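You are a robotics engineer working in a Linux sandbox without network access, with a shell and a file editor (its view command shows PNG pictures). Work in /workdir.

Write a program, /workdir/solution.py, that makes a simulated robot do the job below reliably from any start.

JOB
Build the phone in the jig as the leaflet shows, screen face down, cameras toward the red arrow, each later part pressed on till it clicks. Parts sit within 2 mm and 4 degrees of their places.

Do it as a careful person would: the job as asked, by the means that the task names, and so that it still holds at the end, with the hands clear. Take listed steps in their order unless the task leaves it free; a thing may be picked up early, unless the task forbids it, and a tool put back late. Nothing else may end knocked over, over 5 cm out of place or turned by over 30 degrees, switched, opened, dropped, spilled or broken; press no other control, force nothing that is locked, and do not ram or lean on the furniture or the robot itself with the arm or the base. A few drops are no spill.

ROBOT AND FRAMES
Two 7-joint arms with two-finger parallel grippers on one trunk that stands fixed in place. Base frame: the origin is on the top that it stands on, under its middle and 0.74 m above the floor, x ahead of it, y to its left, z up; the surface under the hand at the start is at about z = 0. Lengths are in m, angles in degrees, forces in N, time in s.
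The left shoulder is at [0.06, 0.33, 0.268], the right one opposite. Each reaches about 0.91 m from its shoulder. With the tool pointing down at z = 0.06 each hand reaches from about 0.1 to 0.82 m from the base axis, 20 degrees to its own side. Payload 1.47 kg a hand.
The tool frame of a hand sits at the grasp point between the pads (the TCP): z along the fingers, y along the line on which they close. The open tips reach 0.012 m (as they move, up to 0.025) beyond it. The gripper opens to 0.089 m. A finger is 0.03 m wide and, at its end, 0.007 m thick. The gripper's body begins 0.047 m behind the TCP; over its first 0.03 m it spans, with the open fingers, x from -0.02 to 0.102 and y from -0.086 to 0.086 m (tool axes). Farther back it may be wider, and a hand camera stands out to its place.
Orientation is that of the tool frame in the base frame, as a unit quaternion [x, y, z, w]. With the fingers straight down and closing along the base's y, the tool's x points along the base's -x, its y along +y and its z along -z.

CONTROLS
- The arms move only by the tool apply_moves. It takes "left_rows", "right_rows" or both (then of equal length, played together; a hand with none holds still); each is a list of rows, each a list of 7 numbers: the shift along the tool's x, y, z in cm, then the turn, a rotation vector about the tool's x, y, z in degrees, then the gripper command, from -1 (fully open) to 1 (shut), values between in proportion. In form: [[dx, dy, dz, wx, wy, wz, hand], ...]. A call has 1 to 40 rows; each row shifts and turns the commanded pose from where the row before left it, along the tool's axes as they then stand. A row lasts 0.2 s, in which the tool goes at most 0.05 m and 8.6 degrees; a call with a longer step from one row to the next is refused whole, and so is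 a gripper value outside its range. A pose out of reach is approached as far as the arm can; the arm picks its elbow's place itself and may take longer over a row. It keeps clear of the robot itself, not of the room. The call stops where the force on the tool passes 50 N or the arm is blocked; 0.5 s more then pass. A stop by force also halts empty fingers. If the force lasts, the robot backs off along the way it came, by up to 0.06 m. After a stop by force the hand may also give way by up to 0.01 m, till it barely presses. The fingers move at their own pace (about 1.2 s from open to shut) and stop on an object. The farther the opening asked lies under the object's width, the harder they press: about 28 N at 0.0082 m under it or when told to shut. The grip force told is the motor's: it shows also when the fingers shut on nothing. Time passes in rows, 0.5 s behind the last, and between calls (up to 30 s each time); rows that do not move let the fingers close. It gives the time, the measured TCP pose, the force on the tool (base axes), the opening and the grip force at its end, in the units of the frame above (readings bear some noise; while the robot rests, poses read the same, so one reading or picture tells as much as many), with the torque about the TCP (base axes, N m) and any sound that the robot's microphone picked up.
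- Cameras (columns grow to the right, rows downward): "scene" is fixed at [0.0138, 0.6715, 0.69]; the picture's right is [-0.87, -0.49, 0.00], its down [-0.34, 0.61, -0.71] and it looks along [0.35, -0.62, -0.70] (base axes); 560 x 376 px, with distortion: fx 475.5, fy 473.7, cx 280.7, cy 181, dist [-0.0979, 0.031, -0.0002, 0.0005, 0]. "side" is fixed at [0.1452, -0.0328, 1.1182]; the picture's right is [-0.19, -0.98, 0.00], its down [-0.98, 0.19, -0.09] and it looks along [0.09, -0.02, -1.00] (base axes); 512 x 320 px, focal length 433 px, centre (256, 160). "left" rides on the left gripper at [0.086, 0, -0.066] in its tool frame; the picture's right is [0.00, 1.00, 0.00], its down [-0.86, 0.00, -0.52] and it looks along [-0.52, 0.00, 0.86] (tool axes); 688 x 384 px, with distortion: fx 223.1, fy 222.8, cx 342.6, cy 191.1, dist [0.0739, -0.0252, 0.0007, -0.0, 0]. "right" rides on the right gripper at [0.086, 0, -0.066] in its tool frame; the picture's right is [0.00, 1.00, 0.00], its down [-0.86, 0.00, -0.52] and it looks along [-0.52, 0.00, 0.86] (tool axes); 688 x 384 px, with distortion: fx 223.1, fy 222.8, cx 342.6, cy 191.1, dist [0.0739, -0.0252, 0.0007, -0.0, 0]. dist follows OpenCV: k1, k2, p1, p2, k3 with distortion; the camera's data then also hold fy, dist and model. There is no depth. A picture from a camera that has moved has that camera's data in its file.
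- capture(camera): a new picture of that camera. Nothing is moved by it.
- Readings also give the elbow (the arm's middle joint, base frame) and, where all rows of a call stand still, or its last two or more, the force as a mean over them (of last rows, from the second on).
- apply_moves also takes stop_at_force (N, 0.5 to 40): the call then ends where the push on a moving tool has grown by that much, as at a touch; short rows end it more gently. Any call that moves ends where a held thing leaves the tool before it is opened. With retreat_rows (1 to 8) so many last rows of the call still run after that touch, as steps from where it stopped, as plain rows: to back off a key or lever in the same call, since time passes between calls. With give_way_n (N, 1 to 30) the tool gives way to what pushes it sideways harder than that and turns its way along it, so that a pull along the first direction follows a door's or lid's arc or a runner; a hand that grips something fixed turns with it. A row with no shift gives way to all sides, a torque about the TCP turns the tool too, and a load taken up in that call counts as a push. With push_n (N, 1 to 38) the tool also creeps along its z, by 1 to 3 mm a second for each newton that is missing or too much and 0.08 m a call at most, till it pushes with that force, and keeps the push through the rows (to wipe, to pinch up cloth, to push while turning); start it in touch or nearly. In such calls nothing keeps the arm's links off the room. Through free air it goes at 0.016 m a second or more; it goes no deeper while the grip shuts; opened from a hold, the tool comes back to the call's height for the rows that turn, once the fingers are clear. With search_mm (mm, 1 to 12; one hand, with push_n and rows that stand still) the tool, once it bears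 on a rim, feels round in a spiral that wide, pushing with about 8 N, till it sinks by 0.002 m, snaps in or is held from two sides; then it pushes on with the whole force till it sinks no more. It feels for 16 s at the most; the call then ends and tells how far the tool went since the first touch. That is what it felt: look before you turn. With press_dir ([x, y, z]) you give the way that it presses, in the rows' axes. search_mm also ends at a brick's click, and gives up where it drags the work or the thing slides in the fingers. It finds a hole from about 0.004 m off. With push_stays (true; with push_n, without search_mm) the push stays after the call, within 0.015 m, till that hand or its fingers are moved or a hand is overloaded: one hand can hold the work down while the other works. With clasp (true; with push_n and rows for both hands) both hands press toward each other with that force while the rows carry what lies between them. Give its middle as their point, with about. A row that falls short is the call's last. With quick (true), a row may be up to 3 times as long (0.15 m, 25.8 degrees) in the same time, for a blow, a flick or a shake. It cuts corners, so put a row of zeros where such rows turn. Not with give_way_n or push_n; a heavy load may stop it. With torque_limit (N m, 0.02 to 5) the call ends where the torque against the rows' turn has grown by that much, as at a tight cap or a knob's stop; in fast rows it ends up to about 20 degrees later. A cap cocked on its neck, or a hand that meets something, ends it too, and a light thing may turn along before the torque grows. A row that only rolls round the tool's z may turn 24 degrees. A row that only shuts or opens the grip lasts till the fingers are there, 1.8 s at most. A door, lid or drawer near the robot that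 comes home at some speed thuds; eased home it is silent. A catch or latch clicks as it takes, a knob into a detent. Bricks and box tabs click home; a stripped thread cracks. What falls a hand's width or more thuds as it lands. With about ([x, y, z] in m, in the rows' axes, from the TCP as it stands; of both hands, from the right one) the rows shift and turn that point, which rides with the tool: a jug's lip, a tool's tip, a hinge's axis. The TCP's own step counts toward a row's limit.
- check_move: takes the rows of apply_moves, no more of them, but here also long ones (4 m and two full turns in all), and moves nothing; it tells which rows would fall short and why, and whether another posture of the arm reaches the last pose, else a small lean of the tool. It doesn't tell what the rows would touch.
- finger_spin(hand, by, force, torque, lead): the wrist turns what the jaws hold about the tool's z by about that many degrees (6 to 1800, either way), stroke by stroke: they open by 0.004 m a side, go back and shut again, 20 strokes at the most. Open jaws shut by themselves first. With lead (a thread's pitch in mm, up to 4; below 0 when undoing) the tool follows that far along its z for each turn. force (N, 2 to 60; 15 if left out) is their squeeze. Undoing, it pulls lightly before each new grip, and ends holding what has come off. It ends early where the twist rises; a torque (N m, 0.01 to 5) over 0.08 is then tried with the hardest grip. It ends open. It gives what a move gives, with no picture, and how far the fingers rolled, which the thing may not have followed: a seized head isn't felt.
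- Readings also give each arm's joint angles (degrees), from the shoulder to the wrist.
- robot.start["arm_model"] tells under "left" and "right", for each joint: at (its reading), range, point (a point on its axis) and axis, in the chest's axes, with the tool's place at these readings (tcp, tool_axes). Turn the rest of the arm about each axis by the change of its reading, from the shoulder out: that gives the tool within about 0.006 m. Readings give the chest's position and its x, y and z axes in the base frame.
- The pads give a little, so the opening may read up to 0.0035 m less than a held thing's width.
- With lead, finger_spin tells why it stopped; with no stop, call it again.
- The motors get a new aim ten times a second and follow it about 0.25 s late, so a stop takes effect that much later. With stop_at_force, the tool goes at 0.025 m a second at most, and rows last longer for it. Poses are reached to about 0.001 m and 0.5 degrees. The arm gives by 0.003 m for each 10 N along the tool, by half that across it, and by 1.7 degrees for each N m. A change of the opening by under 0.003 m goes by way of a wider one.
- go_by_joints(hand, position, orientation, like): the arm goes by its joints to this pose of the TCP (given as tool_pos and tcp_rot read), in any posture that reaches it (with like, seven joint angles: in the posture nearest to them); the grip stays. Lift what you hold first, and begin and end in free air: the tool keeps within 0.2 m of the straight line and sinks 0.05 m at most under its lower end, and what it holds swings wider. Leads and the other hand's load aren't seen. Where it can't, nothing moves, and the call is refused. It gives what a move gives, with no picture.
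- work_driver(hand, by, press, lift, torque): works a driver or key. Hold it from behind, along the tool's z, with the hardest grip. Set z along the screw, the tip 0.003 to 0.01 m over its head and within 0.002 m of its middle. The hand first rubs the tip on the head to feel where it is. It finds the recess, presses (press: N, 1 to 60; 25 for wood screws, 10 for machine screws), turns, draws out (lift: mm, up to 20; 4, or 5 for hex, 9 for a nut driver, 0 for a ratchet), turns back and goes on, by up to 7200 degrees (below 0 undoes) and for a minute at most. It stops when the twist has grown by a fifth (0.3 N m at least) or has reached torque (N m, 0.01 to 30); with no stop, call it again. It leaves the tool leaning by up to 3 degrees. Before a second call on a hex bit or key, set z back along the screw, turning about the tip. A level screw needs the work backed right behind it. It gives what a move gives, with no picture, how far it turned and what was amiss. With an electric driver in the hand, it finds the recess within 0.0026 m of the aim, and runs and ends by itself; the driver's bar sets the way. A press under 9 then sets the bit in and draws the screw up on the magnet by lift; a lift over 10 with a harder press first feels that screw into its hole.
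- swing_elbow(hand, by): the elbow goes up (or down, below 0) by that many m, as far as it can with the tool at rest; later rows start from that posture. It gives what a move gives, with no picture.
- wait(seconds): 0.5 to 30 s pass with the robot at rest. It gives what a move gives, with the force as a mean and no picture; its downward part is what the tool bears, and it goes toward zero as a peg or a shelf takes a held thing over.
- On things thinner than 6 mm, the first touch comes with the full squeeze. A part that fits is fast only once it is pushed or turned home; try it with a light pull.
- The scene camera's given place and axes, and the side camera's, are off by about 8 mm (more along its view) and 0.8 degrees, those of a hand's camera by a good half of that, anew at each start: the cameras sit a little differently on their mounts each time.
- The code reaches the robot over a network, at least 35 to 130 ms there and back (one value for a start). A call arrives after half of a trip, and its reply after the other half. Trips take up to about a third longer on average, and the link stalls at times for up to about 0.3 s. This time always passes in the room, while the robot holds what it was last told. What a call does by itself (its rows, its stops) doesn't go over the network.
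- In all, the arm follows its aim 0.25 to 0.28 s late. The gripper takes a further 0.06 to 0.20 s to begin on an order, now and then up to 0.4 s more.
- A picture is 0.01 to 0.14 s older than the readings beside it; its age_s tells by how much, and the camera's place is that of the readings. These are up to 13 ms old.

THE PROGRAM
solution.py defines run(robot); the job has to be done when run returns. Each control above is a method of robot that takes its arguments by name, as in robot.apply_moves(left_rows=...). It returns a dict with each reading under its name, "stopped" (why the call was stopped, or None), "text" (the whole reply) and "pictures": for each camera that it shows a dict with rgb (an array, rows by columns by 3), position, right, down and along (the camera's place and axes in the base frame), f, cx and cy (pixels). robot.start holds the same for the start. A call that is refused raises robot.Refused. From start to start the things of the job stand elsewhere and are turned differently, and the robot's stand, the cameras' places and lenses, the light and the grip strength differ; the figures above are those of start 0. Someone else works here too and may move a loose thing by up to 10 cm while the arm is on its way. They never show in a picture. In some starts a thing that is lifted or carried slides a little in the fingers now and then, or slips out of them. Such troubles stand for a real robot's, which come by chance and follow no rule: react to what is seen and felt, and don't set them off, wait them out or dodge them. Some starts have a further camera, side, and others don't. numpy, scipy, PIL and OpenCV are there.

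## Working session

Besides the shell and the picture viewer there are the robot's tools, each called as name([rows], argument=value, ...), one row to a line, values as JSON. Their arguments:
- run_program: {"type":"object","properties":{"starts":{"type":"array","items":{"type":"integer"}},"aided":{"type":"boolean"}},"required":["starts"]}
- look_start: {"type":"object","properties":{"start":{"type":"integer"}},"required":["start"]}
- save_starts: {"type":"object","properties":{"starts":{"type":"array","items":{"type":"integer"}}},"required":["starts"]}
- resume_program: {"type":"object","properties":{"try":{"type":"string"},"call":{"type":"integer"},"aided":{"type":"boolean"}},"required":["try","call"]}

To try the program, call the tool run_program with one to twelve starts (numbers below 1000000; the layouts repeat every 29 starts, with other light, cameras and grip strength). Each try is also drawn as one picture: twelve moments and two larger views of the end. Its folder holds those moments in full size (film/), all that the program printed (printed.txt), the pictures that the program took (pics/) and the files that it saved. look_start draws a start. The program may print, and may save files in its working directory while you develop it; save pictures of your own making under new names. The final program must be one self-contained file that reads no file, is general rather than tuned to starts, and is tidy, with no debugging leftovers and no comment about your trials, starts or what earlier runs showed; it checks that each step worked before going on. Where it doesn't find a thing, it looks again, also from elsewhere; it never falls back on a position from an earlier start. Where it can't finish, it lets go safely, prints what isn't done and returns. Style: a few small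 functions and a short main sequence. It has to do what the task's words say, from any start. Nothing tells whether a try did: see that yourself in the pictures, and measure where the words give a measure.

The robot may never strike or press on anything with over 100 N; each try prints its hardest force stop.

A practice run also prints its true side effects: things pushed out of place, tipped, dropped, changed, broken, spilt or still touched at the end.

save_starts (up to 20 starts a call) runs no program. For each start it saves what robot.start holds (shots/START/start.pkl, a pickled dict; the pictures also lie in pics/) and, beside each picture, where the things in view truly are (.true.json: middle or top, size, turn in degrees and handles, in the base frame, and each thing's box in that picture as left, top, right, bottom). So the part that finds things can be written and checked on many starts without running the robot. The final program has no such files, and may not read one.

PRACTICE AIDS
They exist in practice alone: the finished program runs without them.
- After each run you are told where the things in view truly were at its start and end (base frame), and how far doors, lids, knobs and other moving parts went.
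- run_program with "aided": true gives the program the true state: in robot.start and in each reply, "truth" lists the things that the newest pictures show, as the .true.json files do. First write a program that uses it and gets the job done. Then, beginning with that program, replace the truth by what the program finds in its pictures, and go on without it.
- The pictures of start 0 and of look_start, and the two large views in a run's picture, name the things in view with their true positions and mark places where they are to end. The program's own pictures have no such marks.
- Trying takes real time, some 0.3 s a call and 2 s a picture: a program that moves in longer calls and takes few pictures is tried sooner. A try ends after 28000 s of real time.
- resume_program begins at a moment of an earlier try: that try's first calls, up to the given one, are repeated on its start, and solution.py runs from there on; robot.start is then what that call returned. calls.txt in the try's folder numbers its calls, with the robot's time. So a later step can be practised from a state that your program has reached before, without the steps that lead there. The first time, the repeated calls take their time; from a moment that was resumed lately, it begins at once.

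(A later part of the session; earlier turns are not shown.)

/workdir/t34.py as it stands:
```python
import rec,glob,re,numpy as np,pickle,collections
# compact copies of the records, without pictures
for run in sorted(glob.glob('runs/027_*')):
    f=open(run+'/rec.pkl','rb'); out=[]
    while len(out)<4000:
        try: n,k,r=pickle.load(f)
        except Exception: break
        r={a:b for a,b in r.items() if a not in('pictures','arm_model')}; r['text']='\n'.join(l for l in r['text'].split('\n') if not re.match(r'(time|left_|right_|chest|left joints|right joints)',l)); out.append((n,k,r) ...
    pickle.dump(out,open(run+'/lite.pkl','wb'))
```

```bash
cd /workdir; cat src/e_bench.py; cat src/c_parts.py
```

```text
# ---------------------------------------------------------------- the bench

SURE, FAIR, LEAST = 0.43, 0.28, 0.17  # scores of a sighting
KNOWN = 0.9  # the score of a place where something is known to lie
MAP_CELL = 5
MAP = plane(pose(330, 40), (250, 140), MAP_CELL)


class Bench:
    """What is known of the work place: the jig, the free table, and where each part may lie."""

    def __init__(self, robot):
        room = Room(300)
        self.spots, self.built, self.sounds, self.free = {}, [], [], None
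        self.views, self.vacated = [], []  # the first pictures of the table, and the parts taken from it since
        self.arms = [Arm(robot, side, room, self.sounds) for side in BASES]

    def nearest(self, point):
        return sorted(self.arms, key=lambda arm: norm(arm.base - point))

    def use(self, arm):
        for other in self.arms:
            if other is not arm and not other.parked:
                other.park()
        return arm

    def look(self, point, height, *earlier, **options):
        """A picture of the point by the nearer arm that can take it."""
        for extra, arm in product((0, 40, 100), self.nearest(point)):
            if norm(arm.base - point) < 750:
                view = self.use(arm).look(np.array(point, float), height + extra, earlier, **options)
                if view:
                    return view
        raise Trouble(f'cannot look at {np.round(point)}')

    def look_round(self, point, height):
        """Three pictures of the point from different sides."""
        views = []
        for _ in range(3):
            views.append(self.look(point, height, *views, slants=(22, 35)))
        return views

    def seats(self, part, arm):
        return [arm.jig @ pose(*part.seat, yaw) for yaw in np.arange(part.symmetry) * 360 / part.symmetry]

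    def standing(self, arm):
        """The jig and what is built in it, as (model, pose)."""
        return [(part.model, self.seats(part, arm)[0]) for part in [JIG] + self.built]

    def slack(self):
        """How many of the built parts have not been heard to latch, or have popped off again."""
        return len(self.built) - 1 - self.snaps() + self.sounds.count('pop')

    def snaps(self):
        return self.sounds.count('snap')

    def waiting(self, but=None):
        """The other loose parts, where they most likely lie."""
        return [spots[0] for part, spots in self.spots.items() if spots and part is not but and part not in self.built]

    def expect(self, part, T):
        """Notes where the part was last seen or left."""
        self.spots[part] = [Sighting(part, T, 1)] + [spot for spot in self.spots[part] if spot.score < 1]


def find_jig(bench):
    """Looks over the table from high up for the jig, and for what stands in the way of the arms."""
    for shift in (0, -120):
        views = [bench.look((x + shift, y, 0), 320, leans=(31,))
                 for x, y in ((450, 150), (480, 450), (300, 400), (300, -350), (480, -330), (450, -40))]
        sheets = [Sheet([view], pose(*view.T[:2, 3], 12), (900, 900), JIG.grain) for view in views]
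        found = match(JIG, sheets, 1)[0]
        note('jig', found.score, found.centre, yaw_of(found.T))
        if found.score > 0.25:
            room = Room(found.centre[0] + 110, views)
            for arm in bench.arms:
                arm.room, arm.jig = room, pose(*found.centre[:2], 0, yaw_of(found.T))
            return
    raise Trouble('the jig was not found')


def calibrate(bench, arm):
    """Fits the jig's pose and the camera's place on the hand to pictures of the jig from all round."""
    azimuth, spread, mount_spread = arm.polar(arm.jig)[1], [15, 15, 0.01, 0.01, 0.01, 5], [5, 5, 8, 0.6, 0.6, 0.6]
    views = [bench.use(arm).look(apply(arm.jig, [0, 0, 14]), 45, leans=(lean,), headings=azimuth + side + np.array([-20, 0, 20]))
             for side, lean in ((60, 45), (120, 0), (180, -10), (240, 45), (300, 0))]
    views = [view for view in views if view]
    if len(views) < 3:
        raise Trouble(f'the {arm.side} hand cannot look at the jig')
    T = match(JIG, [Sheet(views, raised(arm.jig, 14), (300, 300), JIG.grain)], 1)[0].T
    T, _ = fit(JIG.model, views, pose(*T[:2, 3], 0, yaw_of(T)), spread, ((6, 1.5, 6), (3, 1.2, 4), (2, 1, 3)), mount_spread)

    def redness(end):
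        samples = [view.sample(plane(end @ pose(-81, 0, 5.9), (10, 6), 1), 1) for view in views]
        return sum(np.sum(seen * (image[..., 0] - image[..., 1])) for image, seen in samples)

    T = max((T, T @ turn(z=180)), key=redness)

    def misfit(sigma):
        arm.blur = sigma
        return sum(np.log(patch.variance) for patch in fit(JIG.model, views[:3], T, spread, ((1, 0.5, 1),))[1])

    arm.blur = min((0.4, 0.6, 0.8, 1.1, 1.5), key=misfit)
    arm.jig, patches = fit(JIG.model, views, T, spread, ((1, 0.5, 4),), mount_spread)
    cream = np.median([patch.colours[JIG.model.shades.index(('cream', 2, True)) - 1] for patch in patches], 0) / COLOURS['cream']
    arm.cast = cream / cream.mean()
    note('calibrated', arm.side, len(views), arm.jig[:3, 3], yaw_of(arm.jig), untwist(inv(CAMERA) @ arm.mount)[:3], arm.blur, [likeness(arm.jig, p) for p in patches])


def distinct(sightings):
    """The likeliest sighting at each place."""
    spots = []
    for spot in likeliest(sightings):
        if all(spot.apart(other) > 8 + spot.part.length / 3 for other in spots):
            spots.append(spot)
    return spots


def overview(view, grain):
    return Sheet([view], pose(*view.T[:2, 3], 11, yaw_of(view.tool)), (380, 560), grain)


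def survey(bench, missing=None):
    """Takes pictures till the whole table within reach is seen, and notes where the parts may lie."""
    room, points, views = bench.arms[0].room, MAP.reshape(-1, 3), []
    open_table = lambda places: room.gap(places * [1, 1, 0] + [0, 0, 50]) > 12
    unseen = ((np.min([norm(points - base, axis=1) for base in BASES.values()], 0) < 610) & (points[:, 0] > 20)
              & (np.abs(points[:, 1] - 40) < 580) & open_table(points)).reshape(MAP.shape[:2])
    votes = np.zeros(unseen.shape)
    while unseen.sum() > 15 and len(views) < 22:
        own_side = (MAP[..., 1] > 0) == (bench.arms[1].parked)
        wanted = unseen * own_side if (unseen * own_side).sum() > 8 else unseen
        cell = np.unravel_index(np.argmax(blur(np.float32(wanted), 14) * wanted), unseen.shape)
        unseen &= norm(MAP - MAP[cell], axis=2) > 20
        try:
            views.append(bench.look(MAP[cell], 90, leans=(31,)))
        except Trouble:
            continue
        seen = (views[-1].sample(MAP + [0, 0, 8], 1)[1] > 0) & (norm((MAP - views[-1].T[:3, 3])[..., :2], axis=2) < 1.3 * views[-1].T[2, 3])
        votes += seen * (views[-1].sees_table(points, 1.35).reshape(seen.shape) - 0.4)
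        unseen &= ~seen
    bench.free = ndimage.distance_transform_edt(np.pad(votes > 0, 1))[1:-1, 1:-1] * MAP_CELL
    bench.views = bench.views or views
    taken, seen = [], {part: [] for part in sorted(PARTS, key=lambda part: -part.length) if part not in bench.built}
    for k, grain in product(range(0, len(views), 6), {part.grain for part in seen}):
        sheets = [overview(view, grain) for view in views[k:k + 6]]
        for part in seen:
            seen[part] += match(part, sheets, 5, part.attitudes if part is missing else None) if part.grain == grain else []
    for part in seen:
        spots = [spot for spot in distinct(seen[part]) if open_table(spot.centre[None])[0]]
        for spot in spots:
            spot.score *= 0.6 if any(covers(other, spot) for other in taken) else 1
        bench.spots[part] = likeliest(spots)[:10]
        taken += bench.spots[part][:int(part.length > 17)]
    note('survey', len(views), unseen.sum())


def covers(large, small, margin=2):
    return all(np.abs(apply(inv(large.T), small.centre)[:2]) < large.part.model.size[:2] / 2 + margin)


def overlap(points, model, T):
    return model.buries(apply(inv(T), points)).max()


def sunk(bench, found):
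    """How deep the part would lie in the table, the jig or the phone."""
    foot = found.centre - [0, 0, np.abs(levelled(found.T)[0][2, :3]) @ found.part.model.size / 2]
    solids = bench.standing(found.views[0].arm) if found.part.length < 50 else []
    return max([-foot[2]] + [overlap(foot[None], *solid) for solid in solids])


def inspect(bench, spot):
    """Looks closely at a place where a part may lie."""
    part, point, known = spot.part, spot.centre, spot.score >= KNOWN
    height, side = 30 + max(0, part.length - 40) / 2, 2 * part.length + 50
    views = [bench.look(point, height, slants=(22, 35))]
    if not known or part.length > 60:
        spots = distinct(match(part, [Sheet(views, pose(*point[:2], point[2] + 2), (side, side), 0.7 * part.grain)], 2))
        point = max(spots, key=lambda spot: spot.score - norm(spot.centre - point) / 200).centre if spots else point
    for _ in range(2):
        views = views + [bench.look(point, height, *views, slants=(22, 35))]
        found = examine(part, views, point, known or not spot.upright)
        found.score *= (1.3 if known and found.apart(spot) < 15 else 1) / (1 + max(0, sunk(bench, found) / 1.5 - 1) ** 2)
        note('examined', part.name, len(views), found.score, found.centre, yaw_of(found.T), np.degrees(np.arccos(found.T[2, 2])), known, truth=part.name)
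        if found.score < 0.12 or found.score > 0.5 and found.upright and (levelled(found.T)[1] < 1 or part.length > 30):
            break
        point = found.centre
    if found.score > LEAST and (found.score < 0.55 or not found.upright) and is_something_else(bench, found):
        found.score = 0
    return found


def is_something_else(bench, found):
    """Whether what was found is only a piece of a larger part."""
    for spot in bench.waiting():
        if spot.part.length > found.part.length and covers(spot, found, 6):
            rival = examine(spot.part, found.views, spot.centre)
            note('rival', spot.part.name, rival.score, covers(rival, found, -1))
            if covers(rival, found, -1) and rival.upright and rival.score > max(SURE, 0.8 * found.score):
                return True
    return False


def changes(before, after, grid):
    """How much each point of a grid on the table differs between two pictures taken from the same pose."""
    (old, old_seen), (new, new_seen) = (view.sample(grid, 1) for view in (before, after))
    old, new, near = tones(old), tones(new), np.ones((3, 3))
    excess = np.maximum(new - cv2.dilate(old, near), 0) + np.maximum(cv2.erode(old, near) - new, 0)
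    return blur(norm(excess, axis=2) * old_seen * new_seen, 2.5)


def spots_near(bench, part, point):
    """Retakes the first pictures round the point, for places where something has turned up or the part seems to lie."""
    grid, views, novel = plane(pose(*point[:2], 8), (280, 280), 1), [], []
    for old in sorted(bench.views, key=lambda view: norm((view.T[:3, 3] - point)[:2]))[:3]:
        bench.use(old.arm).straighten()
        if old.arm.go(old.tool):
            views.append(old.arm.shoot())
            change = changes(old, views[-1], grid)
            for row, column in np.argwhere((change == cv2.dilate(change, np.ones((15, 15)))) & (change > 1.2)):
                T = pose(*grid[row, column, :2], 5 + part.length / 5 * (part.length < 60))
                novel.append(Sighting(part, T, KNOWN + change[row, column] / 1000))
    explained = bench.vacated + bench.waiting(but=part) + [Sighting(SCREEN, bench.arms[0].jig, 1)] * bool(bench.built)
    novel = distinct(spot for spot in novel if not any(covers(other, spot, 6) for other in explained))[:3]
    alike = distinct(match(part, [overview(view, part.grain) for view in views], 5, part.attitudes)) if views else []
    note('near', len(views), [(spot.centre, (spot.score - KNOWN) * 1000) for spot in novel], [(spot.centre, spot.score) for spot in alike[:3]])
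    return novel + [Sighting(part, spot.T, min(spot.score + 0.1, 0.8)) for spot in alike if norm(spot.centre - point) < 140]


def search(bench, part, failed):
    """The best sighting of the part: at its likeliest place, round about there, or at the other places."""
    spots, tried, best = list(bench.spots[part]), [], Sighting(part, pose(), 0)
    while spots and len(tried) < 8 and best.score < (SURE if len(tried) < 4 else FAIR + 0.07):
        spot = spots.pop(0)
        if all(spot.apart(other) > 10 or spot.score >= KNOWN > other.score for other in tried):
            tried.append(spot)
            with suppress(Trouble):
                found = inspect(bench, spot)
                if found.score < SURE:
                    found.score *= 0.7 ** sum(norm((T[:3, 3] - found.centre)[:2]) < 25 for T in failed)
                best = likeliest([best, found])[0]
            if len(tried) == 1 and best.score < SURE:
                spots = likeliest(spots + spots_near(bench, part, spot.centre))
    return best


def locate(bench, part, failed=()):
    """Finds the part, if need be by looking all over the table again."""
    expected = bench.spots[part][0].T if bench.spots[part] else pose()
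    for attempt in range(3):
        if attempt:
            survey(bench, part)
        found = search(bench, part, failed)
        if found.score > LEAST:
            if part.two_faced and found.T[:3, 2] @ (expected[:3, 2] + [0, 0, 0.01]) < 0:
                found.T = part.flipped(found.T)
            bench.expect(part, found.T)
            return found
    raise Trouble(f'the {part.name} was not found')

# ---------------------------------------------------------------- the parts

CORNERS = list(product((1, -1), (1, -1)))
JIG_MODEL = Model(box(0, 0, 175.4, 95.5, 0, 5.9, 'slate', 6), (np.array([(-70.5, 0), (-85.1, 11), (-85.1, -11)]), 5.9, 5.9, 'red'),
            box(0, 0, 133.1, 67.4, 5.9, 14, 'cream'), *[disc(a * 77.8, b * 37.8, 5.8, 5.9, 7, 'silver') for a, b in CORNERS],
            *[box(a * 64.2, b * 23.3, 3.9, 19.8, 14, 18.3, 'cream stop') for a, b in CORNERS],
            *[box(a * 56.3, b * 31.3, 19.8, 3.9, 14, 18.3, 'cream stop') for a, b in CORNERS])


def rim(x, y, length, width, bottom, top, colour):
    """The four walls round a pocket."""
    return ([box(x + a * (length / 2 + 0.7), y, 0.7, width + 2.1, bottom, top, colour) for a in (1, -1)]
            + [box(x, y + a * (width / 2 + 0.7), length + 0.7, 0.7, bottom, top, colour) for a in (1, -1)])


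def brackets(x, length):
    """The four corners round a bay of the chassis."""
    return [wall for a, b in CORNERS for wall in (box(x + a * (length / 2 + 0.7), b * 21.5, 0.7, 7, 1.2, 2.8, 'black'),
                                                  box(x + a * (length / 2 - 2.5), b * 24.7, 7, 0.7, 1.2, 2.8, 'black'))]


def plated(length, width, height, colour, *patches, radius=0):
    """A block with patches (x, y, length, width, colour) printed on top."""
    return [box(0, 0, length, width, 0, height, colour, radius), *[box(*patch[:4], height, height, patch[4]) for patch in patches]]


def cover(length, height, leg, *patches):
    return [*[box(0, side * 25.8, leg, 1.2, 0, height - 1.3, 'navy leg') for side in (1, -1)],
            box(0, 0, length, 52.9, height - 1.3, height, 'navy', 4), *[box(*patch[:4], height, height, patch[4]) for patch in patches]]


CHASSIS_POCKETS = [(-52.9, 16.5, 10, 8), (-53, 0, 8, 13), (-52.9, -16.5, 8, 8),
                   (48.2, 17.3, 18, 13), (48.8, 0, 20, 15), (48.2, -17, 9.6, 9.6)]
BOARD_POCKETS = [(-7.5, 14.9, 13, 13), (8.4, 14.9, 11, 11), (0, -1.7, 27.4, 13.2), (0, -16.5, 22, 11)]
MODELS = {
    'jig': JIG_MODEL,
    'touch screen': Model(*plated(124, 58, 2.6, 'orange', (-14.9, 0, 74, 43.9, 'dark'), (47.1, 0, 26, 18, 'yellow'),
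                                  (43.8, 0, 8, 12, 'dark'), radius=7.2), disc(-52.8, -16.5, 6, 2.6, 2.6, 'dark')),
    'phone chassis': Model(*plated(120.8, 54.8, 1.2, 'grey', *[(*pocket, 'steel') for pocket in CHASSIS_POCKETS],
                                   (-29.2, 0, 32, 48, 'steel'), (12.7, 0, 46, 48, 'steel bay'), radius=6),
                           *[wall for pocket in CHASSIS_POCKETS for wall in rim(*pocket, 1.2, 2.8, 'black')],
                           *brackets(-29.2, 32), *brackets(12.7, 46)),
    'selfie camera': Model(*plated(7.8, 7.8, 4.6, 'orange', (0, 0, 3.8, 3.8, 'dark'))),
    'earpiece': Model(*plated(7.5, 12.5, 4.1, 'silver', (0, 0, 3.8, 9.6, 'dark'))),
    'headphone socket': Model(*plated(9.9, 7.9, 4.9, 'white', (3.1, 0, 2.8, 5.7, 'orange'))),
    'port board': Model(*plated(19.7, 15, 1.5, 'green'), box(5.5, 0, 7.8, 8.2, 1.5, 4.1, 'silver'), box(-5.4, 0, 3.7, 9.7, 1.5, 3.1, 'black')),
    'vibration motor': Model(disc(0, 0, 9.4, 0, 4, 'gold')),
    'loudspeaker': Model(*plated(17.6, 12.5, 4.5, 'black', (0, 0, 13, 8.5, 'silver'))),
    'mainboard': Model(*plated(31.7, 47.8, 2.5, 'green', *[(*pocket, 'moss') for pocket in BOARD_POCKETS],
                               *[(x, y, 0.63 * length, 0.63 * width, 'dark') for x, y, length, width in BOARD_POCKETS]),
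                       *[wall for pocket in BOARD_POCKETS for wall in rim(*pocket, 2.5, 3.9, 'silver')]),
    'zoom camera': Model(*plated(10.8, 10.8, 4, 'blue'), disc(0, 0, 7, 4, 4.9, 'lens')),
    'wide camera': Model(*plated(12.7, 12.7, 4.1, 'silver'), disc(0, 0, 9.7, 4.1, 4.9, 'lens')),
    'card reader': Model(*plated(21.6, 10.7, 3.1, 'black', (5, 0, 8.7, 8.3, 'gold'), (-5, 0, 8.7, 8.3, 'gold'))),
    'chip shield': Model(*plated(27.1, 13, 3.1, 'silver', *[(x, y, 1, 1, 'dark') for x in (-9, -3, 3, 9) for y in (-3, 3)], radius=1)),
    'pouch battery': Model(*plated(45.5, 47.7, 5.3, 'dark', (-19.9, 0, 5.7, 47.7, 'yellow'))),
    'speaker cover': Model(*cover(21, 6.3, 14, (0, 0, 10, 30, 'silver'))),
    'board cover': Model(*cover(45.9, 7, 36, (6.1, 15, 29.1, 14.4, 'window'), (-2, -10, 30, 20, 'silver'))),
    'back shell': Model(*plated(123.5, 57.6, 10.7, 'jade', (-29.2, 14.9, 30.5, 16, 'window'), radius=7.2)),
    'camera bezel': Model(*plated(34.7, 19.7, 3, 'black', radius=3.6), *[disc(x, 0, 11, 3, 3.7, 'silver') for x in (-8, 8)],
                          *[disc(x, 0, 9.3, 3.7, 3.7, 'lens') for x in (-8, 8)]),
}

COLOURS = {  # per cent of the brightness round about
    'black': (30, 30, 30), 'dark': (47, 46, 44), 'lens': (28, 29, 31), 'slate': (42, 45, 48), 'steel': (78, 80, 79),
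    'steel bay': (100, 101, 98), 'grey': (119, 121, 116), 'silver': (112, 114, 110), 'white': (137, 135, 123),
    'cream': (106, 104, 92), 'cream stop': (106, 104, 92), 'red': (95, 36, 34), 'orange': (125, 85, 52),
    'yellow': (188, 150, 70), 'gold': (115, 98, 47), 'green': (50, 79, 58), 'moss': (50, 70, 54), 'jade': (52, 102, 89),
    'blue': (27, 51, 89), 'navy': (38, 45, 69), 'navy leg': (38, 45, 69)}
UPRIGHT, UPSIDE_DOWN, ON_SIDE, ON_END = (0, 0), (180, 0), (0, 90), (90, 0)


@dataclass(eq=False)
class Part:
    name: str
    seat: tuple  # where the middle of its underside goes, in the jig's frame
    symmetry: int  # how many turns about its z look alike
    across: int  # 0 if the fingers close along the jig's y as it goes in, 90 if along x
    grip: tuple  # where the finger corners hold it
    waist: float = 0  # its width there, if that is not its whole width
    hover: float = 0  # how far over its seat it is let go, if the fingers have no room lower down
    two_faced: bool = False  # its underside looks like its top

    def __post_init__(self):
        self.model = MODELS[self.name]
        self.length = self.model.size.max()
        self.grain = 1 if self.length < 19 else 1.6 if self.length < 60 else 2.4 if self.length < 150 else 4
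        self.softness = 1.2 if self.length > 30 else 0.5  # large parts glint
        tipped = [ON_SIDE] + [UPSIDE_DOWN] * (not self.two_faced) + [ON_END] * (self.symmetry < 4)
        self.attitudes = [UPRIGHT] + tipped * int(self.length < 60)
        self.usual_attitudes = self.attitudes if self.length < 18 else [UPRIGHT]

    def flipped(self, T):
        return T @ pose(z=self.model.size[2]) @ turn(x=180)


PARTS = [  # in the order of the leaflet
    Part('touch screen', (0, 0, 14), 1, 0, (0, 0, 0.4)),
    Part('phone chassis', (0, 0, 16.6), 1, 0, (0, 0, -0.9)),
    Part('selfie camera', (-52.9, -16.5, 17.8), 4, 90, (0, 0, 2)),
    Part('earpiece', (-53, 0, 17.8), 2, 90, (0, 0, 1.8)),
    Part('headphone socket', (-52.9, 16.5, 17.8), 1, 90, (0, 0, 2)),
    Part('port board', (48.8, 0, 17.8), 1, 0, (5, 0, 2), waist=8.2),
    Part('vibration motor', (48.2, -17, 17.8), 12, 90, (0, 0, 1.7), two_faced=True),
    Part('loudspeaker', (48.2, 17.3, 17.8), 2, 90, (0, 0, 2)),
    Part('mainboard', (-29.2, 0, 17.8), 1, 0, (0, 0, 0.4)),
    Part('zoom camera', (-20.8, 14.9, 20.3), 4, 0, (0, 0, 2)),
    Part('wide camera', (-36.7, 14.9, 20.3), 4, 0, (0, 0, 2)),
    Part('card reader', (-29.2, -16.5, 20.3), 2, 0, (0, 0, 1.4)),
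    Part('chip shield', (-29.2, -1.7, 20.3), 2, 90, (0, 0, 1.45), hover=1.7, two_faced=True),
    Part('pouch battery', (12.7, 0, 17.8), 1, 0, (0, 0, 1.5)),
    Part('speaker cover', (48.5, 0, 17.8), 2, 0, (0, 0, 2)),
    Part('board cover', (-35.4, 0, 17.8), 1, 0, (0, 0, 2)),
    Part('back shell', (0, 0, 16.6), 1, 0, (0, 0, 4)),
    Part('camera bezel', (-29.2, 14.9, 27.3), 2, 0, (0, 0, 0.7)),
]
SCREEN, JIG = PARTS[0], Part('jig', (0, 0, 0), 1, 0, ())
```

```bash
cd /workdir; cat src/c_search.py; cat dev.py; cat part.sh; cat build.py
```

```text
# ---------------------------------------------------------------- finding things in pictures

def tones(colours):
    """Brightness and two hues, each in units of how much it varies with the light."""
    axes = np.float32([[1 / 3, 1 / 3, 1 / 3], [0.7, 0, -0.7], [-0.4, 0.8, -0.4]]) / np.float32([[0.4], [0.14], [0.1]])
    return np.log(np.maximum(np.float32(colours), 0) + 10) @ axes.T


def edge_field(image):
    """The directions of the edges, as doubled angles, weak edges counting nearly like strong ones."""
    gx, gy = (cv2.Sobel(np.log(np.maximum(image, 0) + 25), -1, 1 - axis, axis) / 8 for axis in (0, 1))
    field = np.stack([(gx * gx - gy * gy).sum(2), (2 * gx * gy).sum(2)])
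    strength = np.hypot(*field)
    return field / (0.5 * strength + blur(strength, 1.5) + 0.002)


def plane(frame, shape, grain):
    """A grid of points round the frame's origin."""
    rows, columns = np.indices(shape)
    return apply(frame, np.stack([columns - shape[1] / 2, rows - shape[0] / 2, 0 * rows], -1) * grain)


def roughness(views, points):
    """How strong an edge most of the pictures show at each point of a grid of about 1 mm."""
    strengths = []
    for view in views:
        image, seen = view.sample(points, 1)
        slopes = [cv2.Sobel(np.log(image + 25), -1, 1 - axis, axis) / 8 for axis in (0, 1)]
        strengths.append(np.ma.masked_array(norm(np.dstack(slopes), axis=2), seen == 0))
    return np.ma.median(np.ma.stack(strengths), axis=0).filled(0)


class Sheet:
    """What pictures show of the level plane round a frame, ready to be matched with templates."""

    def __init__(self, views, frame, size, grain):
        self.frame, self.grain = frame, grain
        self.shape = tuple(fft.next_fast_len(int(side / grain), real=True) for side in size[::-1])
        points, layers = plane(frame, self.shape, grain), 0
        for view in views:
            image, seen = view.sample(points, grain)
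            tone = tones(image).transpose(2, 0, 1)
            layers = layers + seen * np.concatenate([edge_field(image), tone, [(tone ** 2).sum(0), seen]]) / len(views)
        self.spectra = fft.rfft2(layers)

    def pose_at(self, row, column, yaw):
        return self.frame @ pose((column - self.shape[1] / 2) * self.grain, (row - self.shape[0] / 2) * self.grain, 0, yaw)


@lru_cache(maxsize=100)
def template(model, attitude, yaw, grain):
    """The model seen from above, as weights for the layers of a sheet."""
    T = pose(yaw=yaw) @ resting(model, attitude)
    points = apply(T, model.points)[:, :2] / grain
    half = int(np.abs(points).max()) + 4
    faces = model.paint((points + half + 0.5) * 4 - 0.5, T[2, :3] * 1e5, (8 * half + 4,) * 2)
    paints = [COLOURS.get(shade and shade[0]) for shade in model.shades]
    table = np.float32([(*paint, 1) if paint else (90, 40, 150, 0) for paint in paints])[np.r_[0, model.shade]]
    image = blur(cv2.resize(table[faces], (2 * half + 1,) * 2, interpolation=cv2.INTER_AREA), 0.7)
    edges, weight, tone = edge_field(image[..., :3]), image[..., 3] ** 8, tones(image[..., :3]).transpose(2, 0, 1)
    weight = weight / weight.sum()
    return np.concatenate([edges / (edges ** 2).sum(), -2 * tone * weight, [weight, weight * (tone ** 2).sum(0)]]), half


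def resting(model, attitude):
    """The pose of the model, tipped by these angles, with the middle of its top at the origin."""
    points = apply(turn(*attitude), model.points)
    return pose(*-(points.min(0) + points.max(0))[:2] / 2, -points[:, 2].max()) @ turn(*attitude)


def match(part, sheets, count, attitudes=None):
    """The likeliest poses of the part with its top in one of the sheets."""
    model, shape, grain, found = part.model, sheets[0].shape, sheets[0].grain, []
    for attitude in attitudes or part.usual_attitudes:
        span = 180 if 90 in attitude else 360 / part.symmetry
        yaws = np.linspace(0, span, int(np.radians(span) * norm(model.size[:2]) / (5 * grain)) + 1, endpoint=False)
        best, best_yaw = np.zeros((2, len(sheets), *shape), np.float32)
        for yaw in yaws:
            layers, half = template(model, attitude, yaw, grain)
            spectra = fft.fft(fft.rfft(layers[:, ::-1, ::-1], shape[1]), shape[0], axis=1)
            for sheet, scores, angles in zip(sheets, best, best_yaw):
                products = sheet.spectra * spectra
                edges, tint = fft.irfft2([products[:2].sum(0), products[2:].sum(0)], shape)
                score = np.roll(edges / (1 + np.maximum(tint, 0) / 5), (-half, -half), (0, 1))
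                angles[score > scores] = yaw
                np.maximum(scores, score, out=scores)
        for sheet, scores, angles in zip(sheets, best, best_yaw):
            peaks = np.argwhere((scores == cv2.dilate(scores, np.ones((9, 9)))) & (scores > 0.1))
            for row, column in peaks[np.argsort(-scores[tuple(peaks.T)])[:count]]:
                T = sheet.pose_at(row, column, angles[row, column]) @ resting(model, attitude)
                found.append(Sighting(part, T, scores[row, column] * (1 if attitude == UPRIGHT else 0.72)))
    return likeliest(found)


def likeness(T, patch):
    """The share of the picture's edges that the painting explains, lessened for wrong colours."""
    light = patch.view.light()[tuple((patch.corner + np.array(patch.usable.shape[::-1]) * patch.step // 2)[::-1])]
    areas, wrong = [1e-6], [np.full(3, 9)]
    for (name, axis, outward), colour, share in zip(patch.model.shades[1:], patch.colours, patch.shares[patch.usable].T):
        if name in COLOURS and T[2, axis] * (2 * outward - 1) > 0.6:
            areas.append(norm(share))
            wrong.append(tones(100 * colour / light) - tones(COLOURS[name]))
    tint = np.average(np.minimum(np.square(wrong).sum(1), 20), weights=areas)
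    return (1 - (np.sum(patch.errors ** 2) + 1) / (np.sum(patch.contrast ** 2) + 1)) / (1 + tint / 20)


def levelled(T):
    """The pose turned by the least angle that makes one of its axes vertical, and that angle."""
    axis = T[:3, np.argmax(np.abs(T[2, :3]))]
    tilt = np.cross(axis * np.sign(axis[2]), [0, 0, 1])
    angle = np.arcsin(min(norm(tilt), 1))
    return moved_to(twist([0, 0, 0, *tilt / (norm(tilt) + 1e-9) * angle]) @ T, T[:3, 3]), np.degrees(angle)


@dataclass
class Sighting:
    part: Part
    T: np.ndarray
    score: float
    views: list = ()

    @property
    def centre(self):
        return apply(self.T, self.part.model.middle)

    @property
    def outline(self):
        return apply(self.T, self.part.model.points)

    @property
    def upright(self):
        return self.T[2, 2] > 0.71

    def turned(self, about, x=0, y=0, z=0):
        return Sighting(self.part, pose(*about) @ turn(x, y, z) @ pose(*-about) @ self.T, self.score)

    def spun(self):
        return Sighting(self.part, self.T @ turn(z=180), self.score)

    def apart(self, other):
        return norm((self.centre - other.centre)[:2])


def likeliest(sightings):
    return sorted(sightings, key=lambda found: -found.score)


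def refined(guess, views):
    """Fits the part to the pictures. A part that seems to lean only a little lies flat."""
    part, large = guess.part, guess.part.length > 30

    def rated(T, patches):
        return Sighting(part, T, np.mean([likeness(T, patch) for patch in patches]) * np.sqrt(guess.score * (1 + large)), views)

    free = rated(*fit(part.model, views, guess.T, [4, 4, 4, 15, 15, 10], ((3, 1.5, 6) if large else (1, 1.2, 5), (1, part.softness, 4))))
    T, lean = levelled(free.T)
    if lean > 250 / part.length:
        return free
    lowest, up = apply(T, part.model.points)[:, 2].min(), np.abs(T[2, :3])
    on_the_table = abs(lowest) < 1.1
    flat = rated(*fit(part.model, views, raised(T, -lowest * on_the_table),
                      [*2 - 1.9 * up * on_the_table, *5 * up + 0.01], ((1, part.softness, 3),)))
    return flat if lean < 150 / part.length or flat.score > 0.9 * free.score else free


def best_pose(part, views, point, attitudes, highest, farthest=np.inf):
    """The pose near the point, in one of these attitudes, in which the part best suits the pictures."""
    grain, side = 0.6 * part.grain, norm(part.model.size[:2]) + 30
    sheets = [Sheet(views, pose(*point[:2], z), (side, side), grain) for z in np.arange(3, highest, 2.5 * grain)]
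    guesses = [guess for guess in match(part, sheets, 3, attitudes)
               if guess.outline[:, 2].min() > -3 and norm((guess.centre - point)[:2]) < farthest]
    if not guesses:
        return Sighting(part, pose(*point), 0, views)
    starts = []
    for guess in guesses:
        if guess.score > 0.6 * guesses[0].score and all(guess.T[2, :3] @ other.T[2, :3] < 0.5 for other in starts):
            starts.append(guess)
    starts += [guess.turned(guess.centre, z=180) for guess in starts if abs(guess.T[2, 2]) < 0.5]
    starts += [guess.spun() for guess in starts if part.symmetry == 1 and part.length < 50]
    best = likeliest(refined(guess, views) for guess in starts)[0]
    if best.score < 0.5:
        flat = next((guess for guess in guesses if guess.upright), guesses[0])
        leaning = [flat.turned(flat.centre + [0, 0, 2], *min(30, 1000 / part.length) * unit(way)) for way in range(0, 360, 60)]
        best = likeliest([best] + [refined(guess, views) for guess in leaning if guess.score > 0.2])[0]
    return best


def examine(part, views, point, tumbled=False):
    """The pose of the part near the point, from pictures taken from several sides."""
    highest = max(30, point[2] + 10)
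    found = best_pose(part, views, point, part.usual_attitudes, highest)
    if tumbled and found.score < 0.7 and part.attitudes != part.usual_attitudes:
        found = likeliest([found, best_pose(part, views, point, part.attitudes[1:], 22 + part.length, 10 + part.length / 4)])[0]
    return found
import main,rec,time,os,pickle,re,json,traceback,numpy as np
def fmt(a):
    if isinstance(a,(float,np.floating)): return '%.2f'%a
    if isinstance(a,np.ndarray): return '['+' '.join('%.1f'%v for v in a.ravel())+']'
    if isinstance(a,(list,tuple)): return '['+' '.join(fmt(v) for v in a)+']'
    return str(a)[:140]
def run(robot):
    cfg=json.load(open('/workdir/cfg.json')); robot=rec.Rec(robot); log=open('log.txt','w')
    def note(*a,truth=None):
        t=robot.truth.get(truth); e=' T%s y%s t%s z%s'%(np.round(np.array(t['centre'])*1000).astype(int),t['yaw'],t['tilt'],np.round(np.array(t['foot_top_z'])*1000).astype(int)) if t else ''
        print('%d/%d'%(robot.count,robot.n.get('capture',0)),' '.join(fmt(v) for v in a)+e,file=log,flush=True)
    main.note=note; main.TIME_LIMIT=cfg.get('limit',3000); start=int(os.getcwd().split('start')[-1])
    def save(b,name):
        for a in b.arms: a.robot=None
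        r=b.arms[0].room; g=r.gaps; r.gaps=np.minimum(g,255).astype(np.uint8)
        v=b.views; b.views=[]; pickle.dump(b,open('state_%s.pkl'%name,'wb')); r.gaps=g; b.views=v
        for a in b.arms: a.robot=robot
        note('== saved',name,'cpu %.0f'%time.process_time())
    try:
        if robot.start['time']>0:
            b=pickle.load(open('/workdir/runs/'+cfg['state'],'rb')); b.arms[0].room.gaps=b.arms[0].room.gaps.astype(np.float32); P={p.name:p for p in main.PARTS}
            b.spots={P[p.name]:[main.Sighting(P[p.name],x.T,x.score) for x in s] for p,s in b.spots.items()}; b.built=[P[p.name] for p in b.built]
            for a in b.arms: a.robot=robot; a.read(robot.start)
        elif cfg.get('bare'): b=main.Bench(robot)
        elif cfg.get('fast'):
            b=main.Bench(robot); main.find_jig(b)
            for a in b.arms[::-1]: main.calibrate(b,a)
            T=pickle.load(open('/workdir/truths.pkl','rb'))[start%29]; b.free=np.full(main.MAP.shape[:2],200.)
            for p in main.PARTS:
                t=T.get(p.name); b.spots[p]=[main.Sighting(p,main.pose(t['centre'][0]*1000,t['centre'][1]*1000,t['foot_top_z'][0]*1000,t['yaw']),.6)] if t else []
            save(b,'0')
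        else:
            b=main.Bench(robot); main.prepare(b); save(b,'0')
        if cfg.get('exp'):
            g=dict(vars(main)); g.update(main=main,start=start,bench=b,robot=robot,note=note,cfg=cfg,P={p.name:p for p in main.PARTS}); exec(open('/workdir/'+cfg['exp']).read(),g); log.flush(); robot.report(); return
        for i,p in enumerate(main.PARTS[:cfg.get('upto',18)]):
            if p in b.built: continue
            if p.two_faced and start in cfg.get('flip',[]): b.spots[p][0].T=p.flipped(b.spots[p][0].T)
            try: main.install(b,p); note('== built',p.name,'cpu %.0f'%time.process_time(),'t',robot.last['time'])
            except main.Trouble as e:
                note('GAVE UP',e); print('GAVE UP',e); main.recover(b)
                if i in(0,1,8,16) or 'latch' in str(e) or 'time' in str(e): break
        for a in b.arms: a.park()
    except Exception:
        note('FAILED'); traceback.print_exc(file=log); print(traceback.format_exc()[-200:])
    log.flush(); robot.report(); import resource; print('MB',resource.getrusage(0).ru_maxrss//1000)
#!/bin/bash
# part.sh run name lines
awk -v n="$2" 'index($0,"examined " n){p=1} p{print} /== built|GAVE/{if(p && index($0,n)) exit}' runs/$1/log.txt | grep -v -E 'straight|^[0-9/]* press [35] ' | head -$3 | sed 's/stopped in row.*//; s/examined/ex/' | cut -c1-135
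import glob
src=''.join(open(f).read() for f in sorted(glob.glob('/workdir/src/[a-z]_*.py')))
open('/workdir/main.py','w').write(src+'\n\ndef note(*a,**k): pass\n')
```

```bash
cd /workdir; sed -i 's/027/029/' t34.py; (python t34.py > /dev/null 2>&1 &) ; ./part.sh 029_start55 'vibration motor' 70
```

```text
342/64 ex vibration motor 2 0.00 [423.5 174.7 11.0] -0.00 0.00 False T[217 329   5] y119.0 t90 z[-2 11]
351/67 near 3 [] [[[410.6 289.5 9.0] 0.54] [[292.3 80.6 9.0] 0.28] [[409.6 303.9 6.3] 0.23]]
357/69 ex vibration motor 2 0.31 [409.6 286.6 13.6] 13.90 0.00 False T[217 329   5] y119.0 t90 z[-2 11]
360/70 ex vibration motor 3 0.33 [409.0 296.3 14.0] 12.05 0.00 False T[217 329   5] y119.0 t90 z[-2 11]
360/70 rival card reader 0.64 True
366/72 ex vibration motor 2 0.23 [409.8 286.3 14.3] -9.29 0.00 False T[217 329   5] y119.0 t90 z[-2 11]
369/73 ex vibration motor 3 0.27 [409.8 286.3 14.0] -10.54 0.00 False T[217 329   5] y119.0 t90 z[-2 11]
369/73 rival card reader 0.56 True
375/75 ex vibration motor 2 0.21 [217.2 328.8 4.6] 28.62 90.00 False T[217 329   5] y119.0 t90 z[-2 11]
380/76 ex vibration motor 3 0.18 [217.3 328.9 4.7] 27.68 90.00 False T[217 329   5] y119.0 t90 z[-2 11]
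386/78 ex vibration motor 2 0.07 [414.9 224.8 16.0] 15.85 0.00 False T[217 329   5] y119.0 t90 z[-2 11]
392/80 ex vibration motor 2 0.08 [414.8 225.6 15.6] 27.72 0.00 False T[217 329   5] y119.0 t90 z[-2 11]
398/82 ex vibration motor 2 0.01 [329.4 79.9 18.1] -91.70 90.00 False T[217 329   5] y119.0 t90 z[-2 11]
404/84 ex vibration motor 2 0.01 [329.0 79.7 18.4] -90.52 90.00 False T[217 329   5] y119.0 t90 z[-2 11]
407/84 plan vibration motor right 5.99 lean 3 57 0 headings -152.32 -0.00 False 0
410/85 before grip 0.79 0.23 [217.3 328.9 4.7] T[217 329   5] y119.0 t90 z[-2 11]
417/85 gripped [0.1 0.5 -0.1] 9.40 19.30
422/85 set down [0.7 -0.6 -0.3]
432/87 ex vibration motor 2 0.99 [156.8 13.8 1.5] 15.89 0.00 True T[157  14   2] y-133.0 t180 z[0 4]
433/87 plan vibration motor left 0.39 lean 30 0 0 headings -104.11 0.02 True 0
436/88 before grip 0.55 0.71 [156.8 13.8 1.5] T[157  14   2] y-133.0 t180 z[0 4]
441/88 gripped [-0.3 -0.1 0.4] 9.20 18.50
446/89 in hand 0.55 [0.1 -0.3 0.0] [0.3 -0.1 0.0] 9.20 T[297 -18  36] y-15.0 t179 z[34 38]
450/89 touch [-0.3 -0.3 -0.3] 0
451/89 push [-0.3 -0.4 -0.6] 0
457/89 press vibration motor [-0.9 0.0 -0.1] 0
458/89 pressed 3 [-0.6 -0.2 -0.4] 0
459/89 pressed 5 [0.1 -0.8 -0.7] 0
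463/90 in place 0.62 1.01 T[297 -19  20] y-20.0 t180 z[18 22]
477/92 ex vibration motor 2 0.48 [296.5 -18.6 19.7] 18.35 0.00 True T[297 -19  20] y-20.0 t180 z[18 22]
480/93 ex vibration motor 3 0.49 [296.4 -18.6 19.8] 24.92 0.00 True T[297 -19  20] y-20.0 t180 z[18 22]
483/93 plan vibration motor left 9.07 lean 62 -76.28 0 headings -155.08 45.00 False 0
486/94 before grip 0.79 0.42 [296.4 -18.6 19.8] T[297 -19  20] y-20.0 t180 z[18 22]
491/94 gripped [-0.1 0.0 1.4] 0.00 0.00
492/94 TROUBLE the grip missed
501/96 ex vibration motor 2 0.43 [296.4 -16.9 19.6] 16.96 0.00 True T[297 -17  20] y-21.0 t180 z[18 22]
504/97 ex vibration motor 3 0.43 [296.6 -16.9 19.9] 19.78 0.00 True T[297 -17  20] y-21.0 t180 z[18 22]
524/100 near 3 [] [[[297.4 -19.4 9.0] 0.69] [[298.6 85.6 9.0] 0.30] [[287.4 28.7 6.3] 0.24]]
532/102 ex vibration motor 2 0.00 [423.5 174.7 11.0] -0.00 0.00 False T[297 -17  20] y-21.0 t180 z[18 22]
538/104 ex vibration motor 2 0.20 [297.6 83.7 22.6] 4.77 31.18 False T[297 -17  20] y-21.0 t180 z[18 22]
541/105 ex vibration motor 3 0.05 [297.2 84.8 20.4] -4.02 20.86 False T[297 -17  20] y-21.0 t180 z[18 22]
548/107 ex vibration motor 2 0.32 [296.7 -17.0 19.3] 7.79 0.00 False T[297 -17  20] y-21.0 t180 z[18 22]
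553/108 ex vibration motor 3 0.40 [296.7 -17.0 19.3] 23.19 0.00 False T[297 -17  20] y-21.0 t180 z[18 22]
564/110 ex vibration motor 2 0.01 [330.0 80.4 18.6] -90.36 90.00 False T[297 -17  20] y-21.0 t180 z[18 22]
570/112 ex vibration motor 2 0.01 [282.2 -3.6 12.5] -4.48 90.00 False T[297 -17  20] y-21.0 t180 z[18 22]
581/114 ex vibration motor 2 0.30 [296.5 -17.5 20.4] 30.98 0.00 False T[297 -17  20] y-21.0 t180 z[18 22]
584/115 ex vibration motor 3 0.29 [296.5 -17.5 20.4] 30.96 0.00 False T[297 -17  20] y-21.0 t180 z[18 22]
594/117 ex vibration motor 2 0.30 [408.8 296.2 14.4] 6.63 0.00 False T[297 -17  20] y-21.0 t180 z[18 22]
597/118 ex vibration motor 3 0.31 [408.7 296.4 14.5] 13.30 0.00 False T[297 -17  20] y-21.0 t180 z[18 22]
597/118 rival card reader 0.66 True
600/118 plan vibration motor right 7.07 lean 62 -76.28 0 headings 139.78 135.00 False 0
603/119 before grip 0.78 0.30 [296.5 -16.9 19.9] T[297 -17  20] y-21.0 t180 z[18 22]
607/119 gripped [-0.2 1.2 0.7] 0.00 0.00
608/119 TROUBLE the grip missed
615/121 ex vibration motor 2 0.35 [296.7 -19.0 19.9] 33.09 0.00 True T[297 -19  20] y-15.0 t180 z[18 22]
618/122 ex vibration motor 3 0.33 [296.7 -19.0 19.9] 40.03 0.00 True T[297 -19  20] y-15.0 t180 z[18 22]
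634/125 near 3 [] [[[298.1 -21.6 9.0] 0.67] [[298.2 85.1 9.0] 0.31] [[287.5 -7.1 6.3] 0.26]]
644/127 ex vibration motor 2 0.14 [295.9 84.2 21.9] -8.12 18.41 False T[297 -19  20] y-15.0 t180 z[18 22]
647/128 ex vibration motor 3 0.05 [296.4 83.3 20.2] -0.47 0.00 False T[297 -19  20] y-15.0 t180 z[18 22]
653/130 ex vibration motor 2 0.00 [423.5 174.7 11.0] -0.00 0.00 False T[297 -19  20] y-15.0 t180 z[18 22]
661/132 ex vibration motor 2 0.34 [296.7 -18.2 22.8] 35.42 25.38 False T[297 -19  20] y-15.0 t180 z[18 22]
664/133 ex vibration motor 3 0.38 [297.0 -18.7 19.5] 29.14 0.00 False T[297 -19  20] y-15.0 t180 z[18 22]
672/135 ex vibration motor 2 0.01 [330.0 80.0 18.3] 89.82 90.00 False T[297 -19  20] y-15.0 t180 z[18 22]
681/137 ex vibration motor 2 0.01 [282.2 21.1 11.4] -2.34 90.00 False T[297 -19  20] y-15.0 t180 z[18 22]
687/139 ex vibration motor 2 0.01 [280.9 14.0 10.3] 177.87 90.00 False T[297 -19  20] y-15.0 t180 z[18 22]
693/141 ex vibration motor 2 0.06 [295.8 83.5 20.8] -12.45 24.80 False T[297 -19  20] y-15.0 t180 z[18 22]
699/141 plan vibration motor right 13.03 lean 31 0 0 headings 119.14 -0.00 False 0
702/142 before grip 0.42 0.21 [297.0 -18.7 19.5] T[297 -19  20] y-15.0 t180 z[18 22]
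704/142 blocked [-0.1 -0.5 1.7]
704/142 TROUBLE the fingers met something
```

```bash
cd /workdir; ./part.sh 029_start30 'vibration motor' 90
```

```text
364/65 ex vibration motor 2 0.61 [116.5 123.2 1.0] 13.23 17.21 False T[117 124   2] y-5.0 t0 z[0 4]
367/66 ex vibration motor 3 0.64 [116.8 123.4 1.7] 16.37 0.00 False T[117 124   2] y-5.0 t0 z[0 4]
368/66 plan vibration motor left 0.42 lean 30 0 0 headings -13.63 -0.18 True 0
371/67 before grip 0.81 0.62 [117.0 123.4 1.8] T[117 124   2] y-5.0 t0 z[0 4]
380/67 gripped [-0.2 0.6 -0.4] 9.10 13.10
384/68 in hand 0.71 [0.5 -0.0 0.1] [0.2 0.4 -0.1] 9.10 T[296 -16  38] y9.0 t0 z[36 40]
387/68 touch [0.1 -0.0 0.3] 0
388/68 push [0.2 0.2 -0.0] 0
394/68 press vibration motor [-0.4 -0.1 1.9] 0
395/68 pressed 3 [-0.3 -0.3 1.5] 0
396/68 pressed 5 [-0.3 -0.3 1.6] 0
400/69 in place 0.21 1.04 T[299  -6  23] y-31.0 t178 z[21 26]
410/71 ex vibration motor 2 0.73 [298.5 -6.3 22.9] 43.06 0.00 True T[299  -6  23] y-31.0 t178 z[21 26]
411/71 plan vibration motor right 7.07 lean 62 -76.28 0 headings 103.06 135.00 False 0
414/72 before grip 0.70 0.59 [298.4 -6.3 22.8] T[299  -6  23] y-31.0 t178 z[21 26]
417/72 blocked [0.0 0.1 1.9]
417/72 TROUBLE the fingers met something
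424/74 ex vibration motor 2 0.72 [298.3 -6.5 21.7] 50.95 0.00 True T[299  -6  23] y-31.0 t178 z[21 26]
425/74 plan vibration motor right 7.07 lean 62 -76.28 0 headings 140.95 135.00 False 0
428/75 before grip 0.86 0.64 [298.3 -6.4 21.6] T[299  -6  23] y-31.0 t178 z[21 26]
430/75 blocked [-0.1 -0.3 3.5]
430/75 TROUBLE the fingers met something
437/77 ex vibration motor 2 0.68 [298.7 -6.6 22.8] 18.41 0.00 True T[299  -6  23] y-31.0 t178 z[21 26]
438/77 plan vibration motor right 7.68 lean 62 -76.28 0 headings 78.41 135.00 False 0
441/78 before grip 0.56 0.51 [298.7 -6.6 22.8] T[299  -6  23] y-31.0 t178 z[21 26]
443/78 blocked [0.1 0.1 1.5]
443/78 TROUBLE the fingers met something
450/80 ex vibration motor 2 0.76 [298.7 -6.1 23.7] 38.29 0.00 True T[299  -6  23] y-31.0 t178 z[21 26]
451/80 plan vibration motor right 7.07 lean 62 -76.28 0 headings -51.71 135.00 False 0
454/81 before grip 0.42 0.53 [298.7 -6.2 23.7] T[299  -6  23] y-31.0 t178 z[21 26]
457/81 gripped [-0.6 0.5 0.9] 5.10 0.00
458/81 TROUBLE the grip missed
465/83 ex vibration motor 2 0.66 [297.9 -5.3 22.7] 49.16 0.00 True T[298  -5  23] y-32.0 t178 z[21 26]
468/83 plan vibration motor left 9.07 lean 62 -76.28 0 headings -130.84 135.00 False 0
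471/84 before grip 0.77 0.58 [297.8 -5.2 22.7] T[298  -5  23] y-32.0 t178 z[21 26]
474/84 blocked [0.5 -0.1 1.6]
474/84 TROUBLE the fingers met something
489/86 ex vibration motor 2 0.72 [298.1 -5.0 23.4] 41.42 0.00 True T[298  -5  23] y-32.0 t178 z[21 26]
492/86 plan vibration motor left 9.07 lean 62 -76.28 0 headings -108.58 135.00 False 0
495/87 before grip 0.76 0.61 [298.1 -4.9 23.4] T[298  -5  23] y-32.0 t178 z[21 26]
500/87 gripped [0.1 -0.5 0.8] 4.30 0.10
501/87 TROUBLE the grip missed
513/89 ex vibration motor 2 0.73 [300.6 -2.8 22.5] 3.43 0.00 True T[301  -3  23] y-34.0 t178 z[21 26]
514/89 plan vibration motor right 7.07 lean 62 -76.28 0 headings 123.43 135.00 False 0
517/90 before grip 0.79 0.60 [300.5 -2.8 22.4] T[301  -3  23] y-34.0 t178 z[21 26]
521/90 gripped [-0.9 0.9 0.0] 5.10 0.20
522/90 TROUBLE the grip missed
529/92 ex vibration motor 2 0.69 [300.5 -3.8 22.0] 14.27 0.00 True T[301  -4  23] y-47.0 t178 z[21 26]
530/92 plan vibration motor right 9.75 lean 62 -76.28 0 headings -75.73 135.00 False 0
533/93 before grip 0.60 0.53 [300.5 -3.9 22.1] T[301  -4  23] y-47.0 t178 z[21 26]
536/93 gripped [-0.1 -0.5 1.3] 7.50 7.70
537/93 TROUBLE the grip missed
544/95 ex vibration motor 2 0.66 [302.5 -3.1 22.7] 17.89 0.00 True T[303  -3  23] y-70.0 t178 z[21 26]
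545/95 plan vibration motor right 13.00 lean 30 0 0 headings 17.89 -0.00 False 0
548/96 before grip 0.64 0.51 [302.5 -3.1 22.8] T[303  -3  23] y-70.0 t178 z[21 26]
551/96 blocked [-0.4 -0.6 1.7]
551/96 TROUBLE the fingers met something
558/98 ex vibration motor 2 0.66 [302.6 -2.2 21.7] 21.01 0.00 True T[303  -3  23] y-69.0 t178 z[21 26]
561/98 plan vibration motor left 10.26 lean 62 -76.28 0 headings -158.99 135.00 False 0
567/99 before grip 0.87 0.61 [302.6 -2.2 21.6] T[303  -3  23] y-69.0 t178 z[21 26]
571/99 blocked [-0.3 -0.1 3.2]
571/99 TROUBLE the fingers met something
583/101 ex vibration motor 2 0.62 [302.7 -2.7 23.4] 2.96 0.00 True T[303  -3  23] y-69.0 t178 z[21 26]
584/101 plan vibration motor right 9.15 lean 62 -76.28 0 headings 62.96 135.00 False 0
588/102 before grip 0.72 0.47 [302.5 -2.6 23.4] T[303  -3  23] y-69.0 t178 z[21 26]
595/102 gripped [-0.3 0.3 -0.3] 4.00 0.10
596/102 TROUBLE the grip missed
603/104 ex vibration motor 2 0.66 [300.3 -4.4 23.1] 31.14 0.00 True T[301  -4  23] y-74.0 t178 z[21 26]
604/104 plan vibration motor right 13.00 lean 30 0 0 headings 151.14 0.00 False 0
607/105 before grip 0.68 0.51 [300.4 -4.6 23.2] T[301  -4  23] y-74.0 t178 z[21 26]
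611/105 gripped [0.7 -0.0 0.5] 9.50 14.50
616/105 set down [0.2 -0.6 -0.3]
627/107 ex vibration motor 2 0.88 [144.8 24.3 1.9] 10.31 0.00 True T[145  24   2] y137.0 t180 z[0 4]
628/107 plan vibration motor left 3.59 lean 62 -76.28 0 headings -19.69 135.00 False 0
631/108 before grip 0.95 0.80 [144.7 24.3 1.9] T[145  24   2] y137.0 t180 z[0 4]
635/108 gripped [0.1 0.1 0.1] 3.50 0.00
636/108 TROUBLE the grip missed
637/108 GAVE UP the vibration motor could not be handled
```

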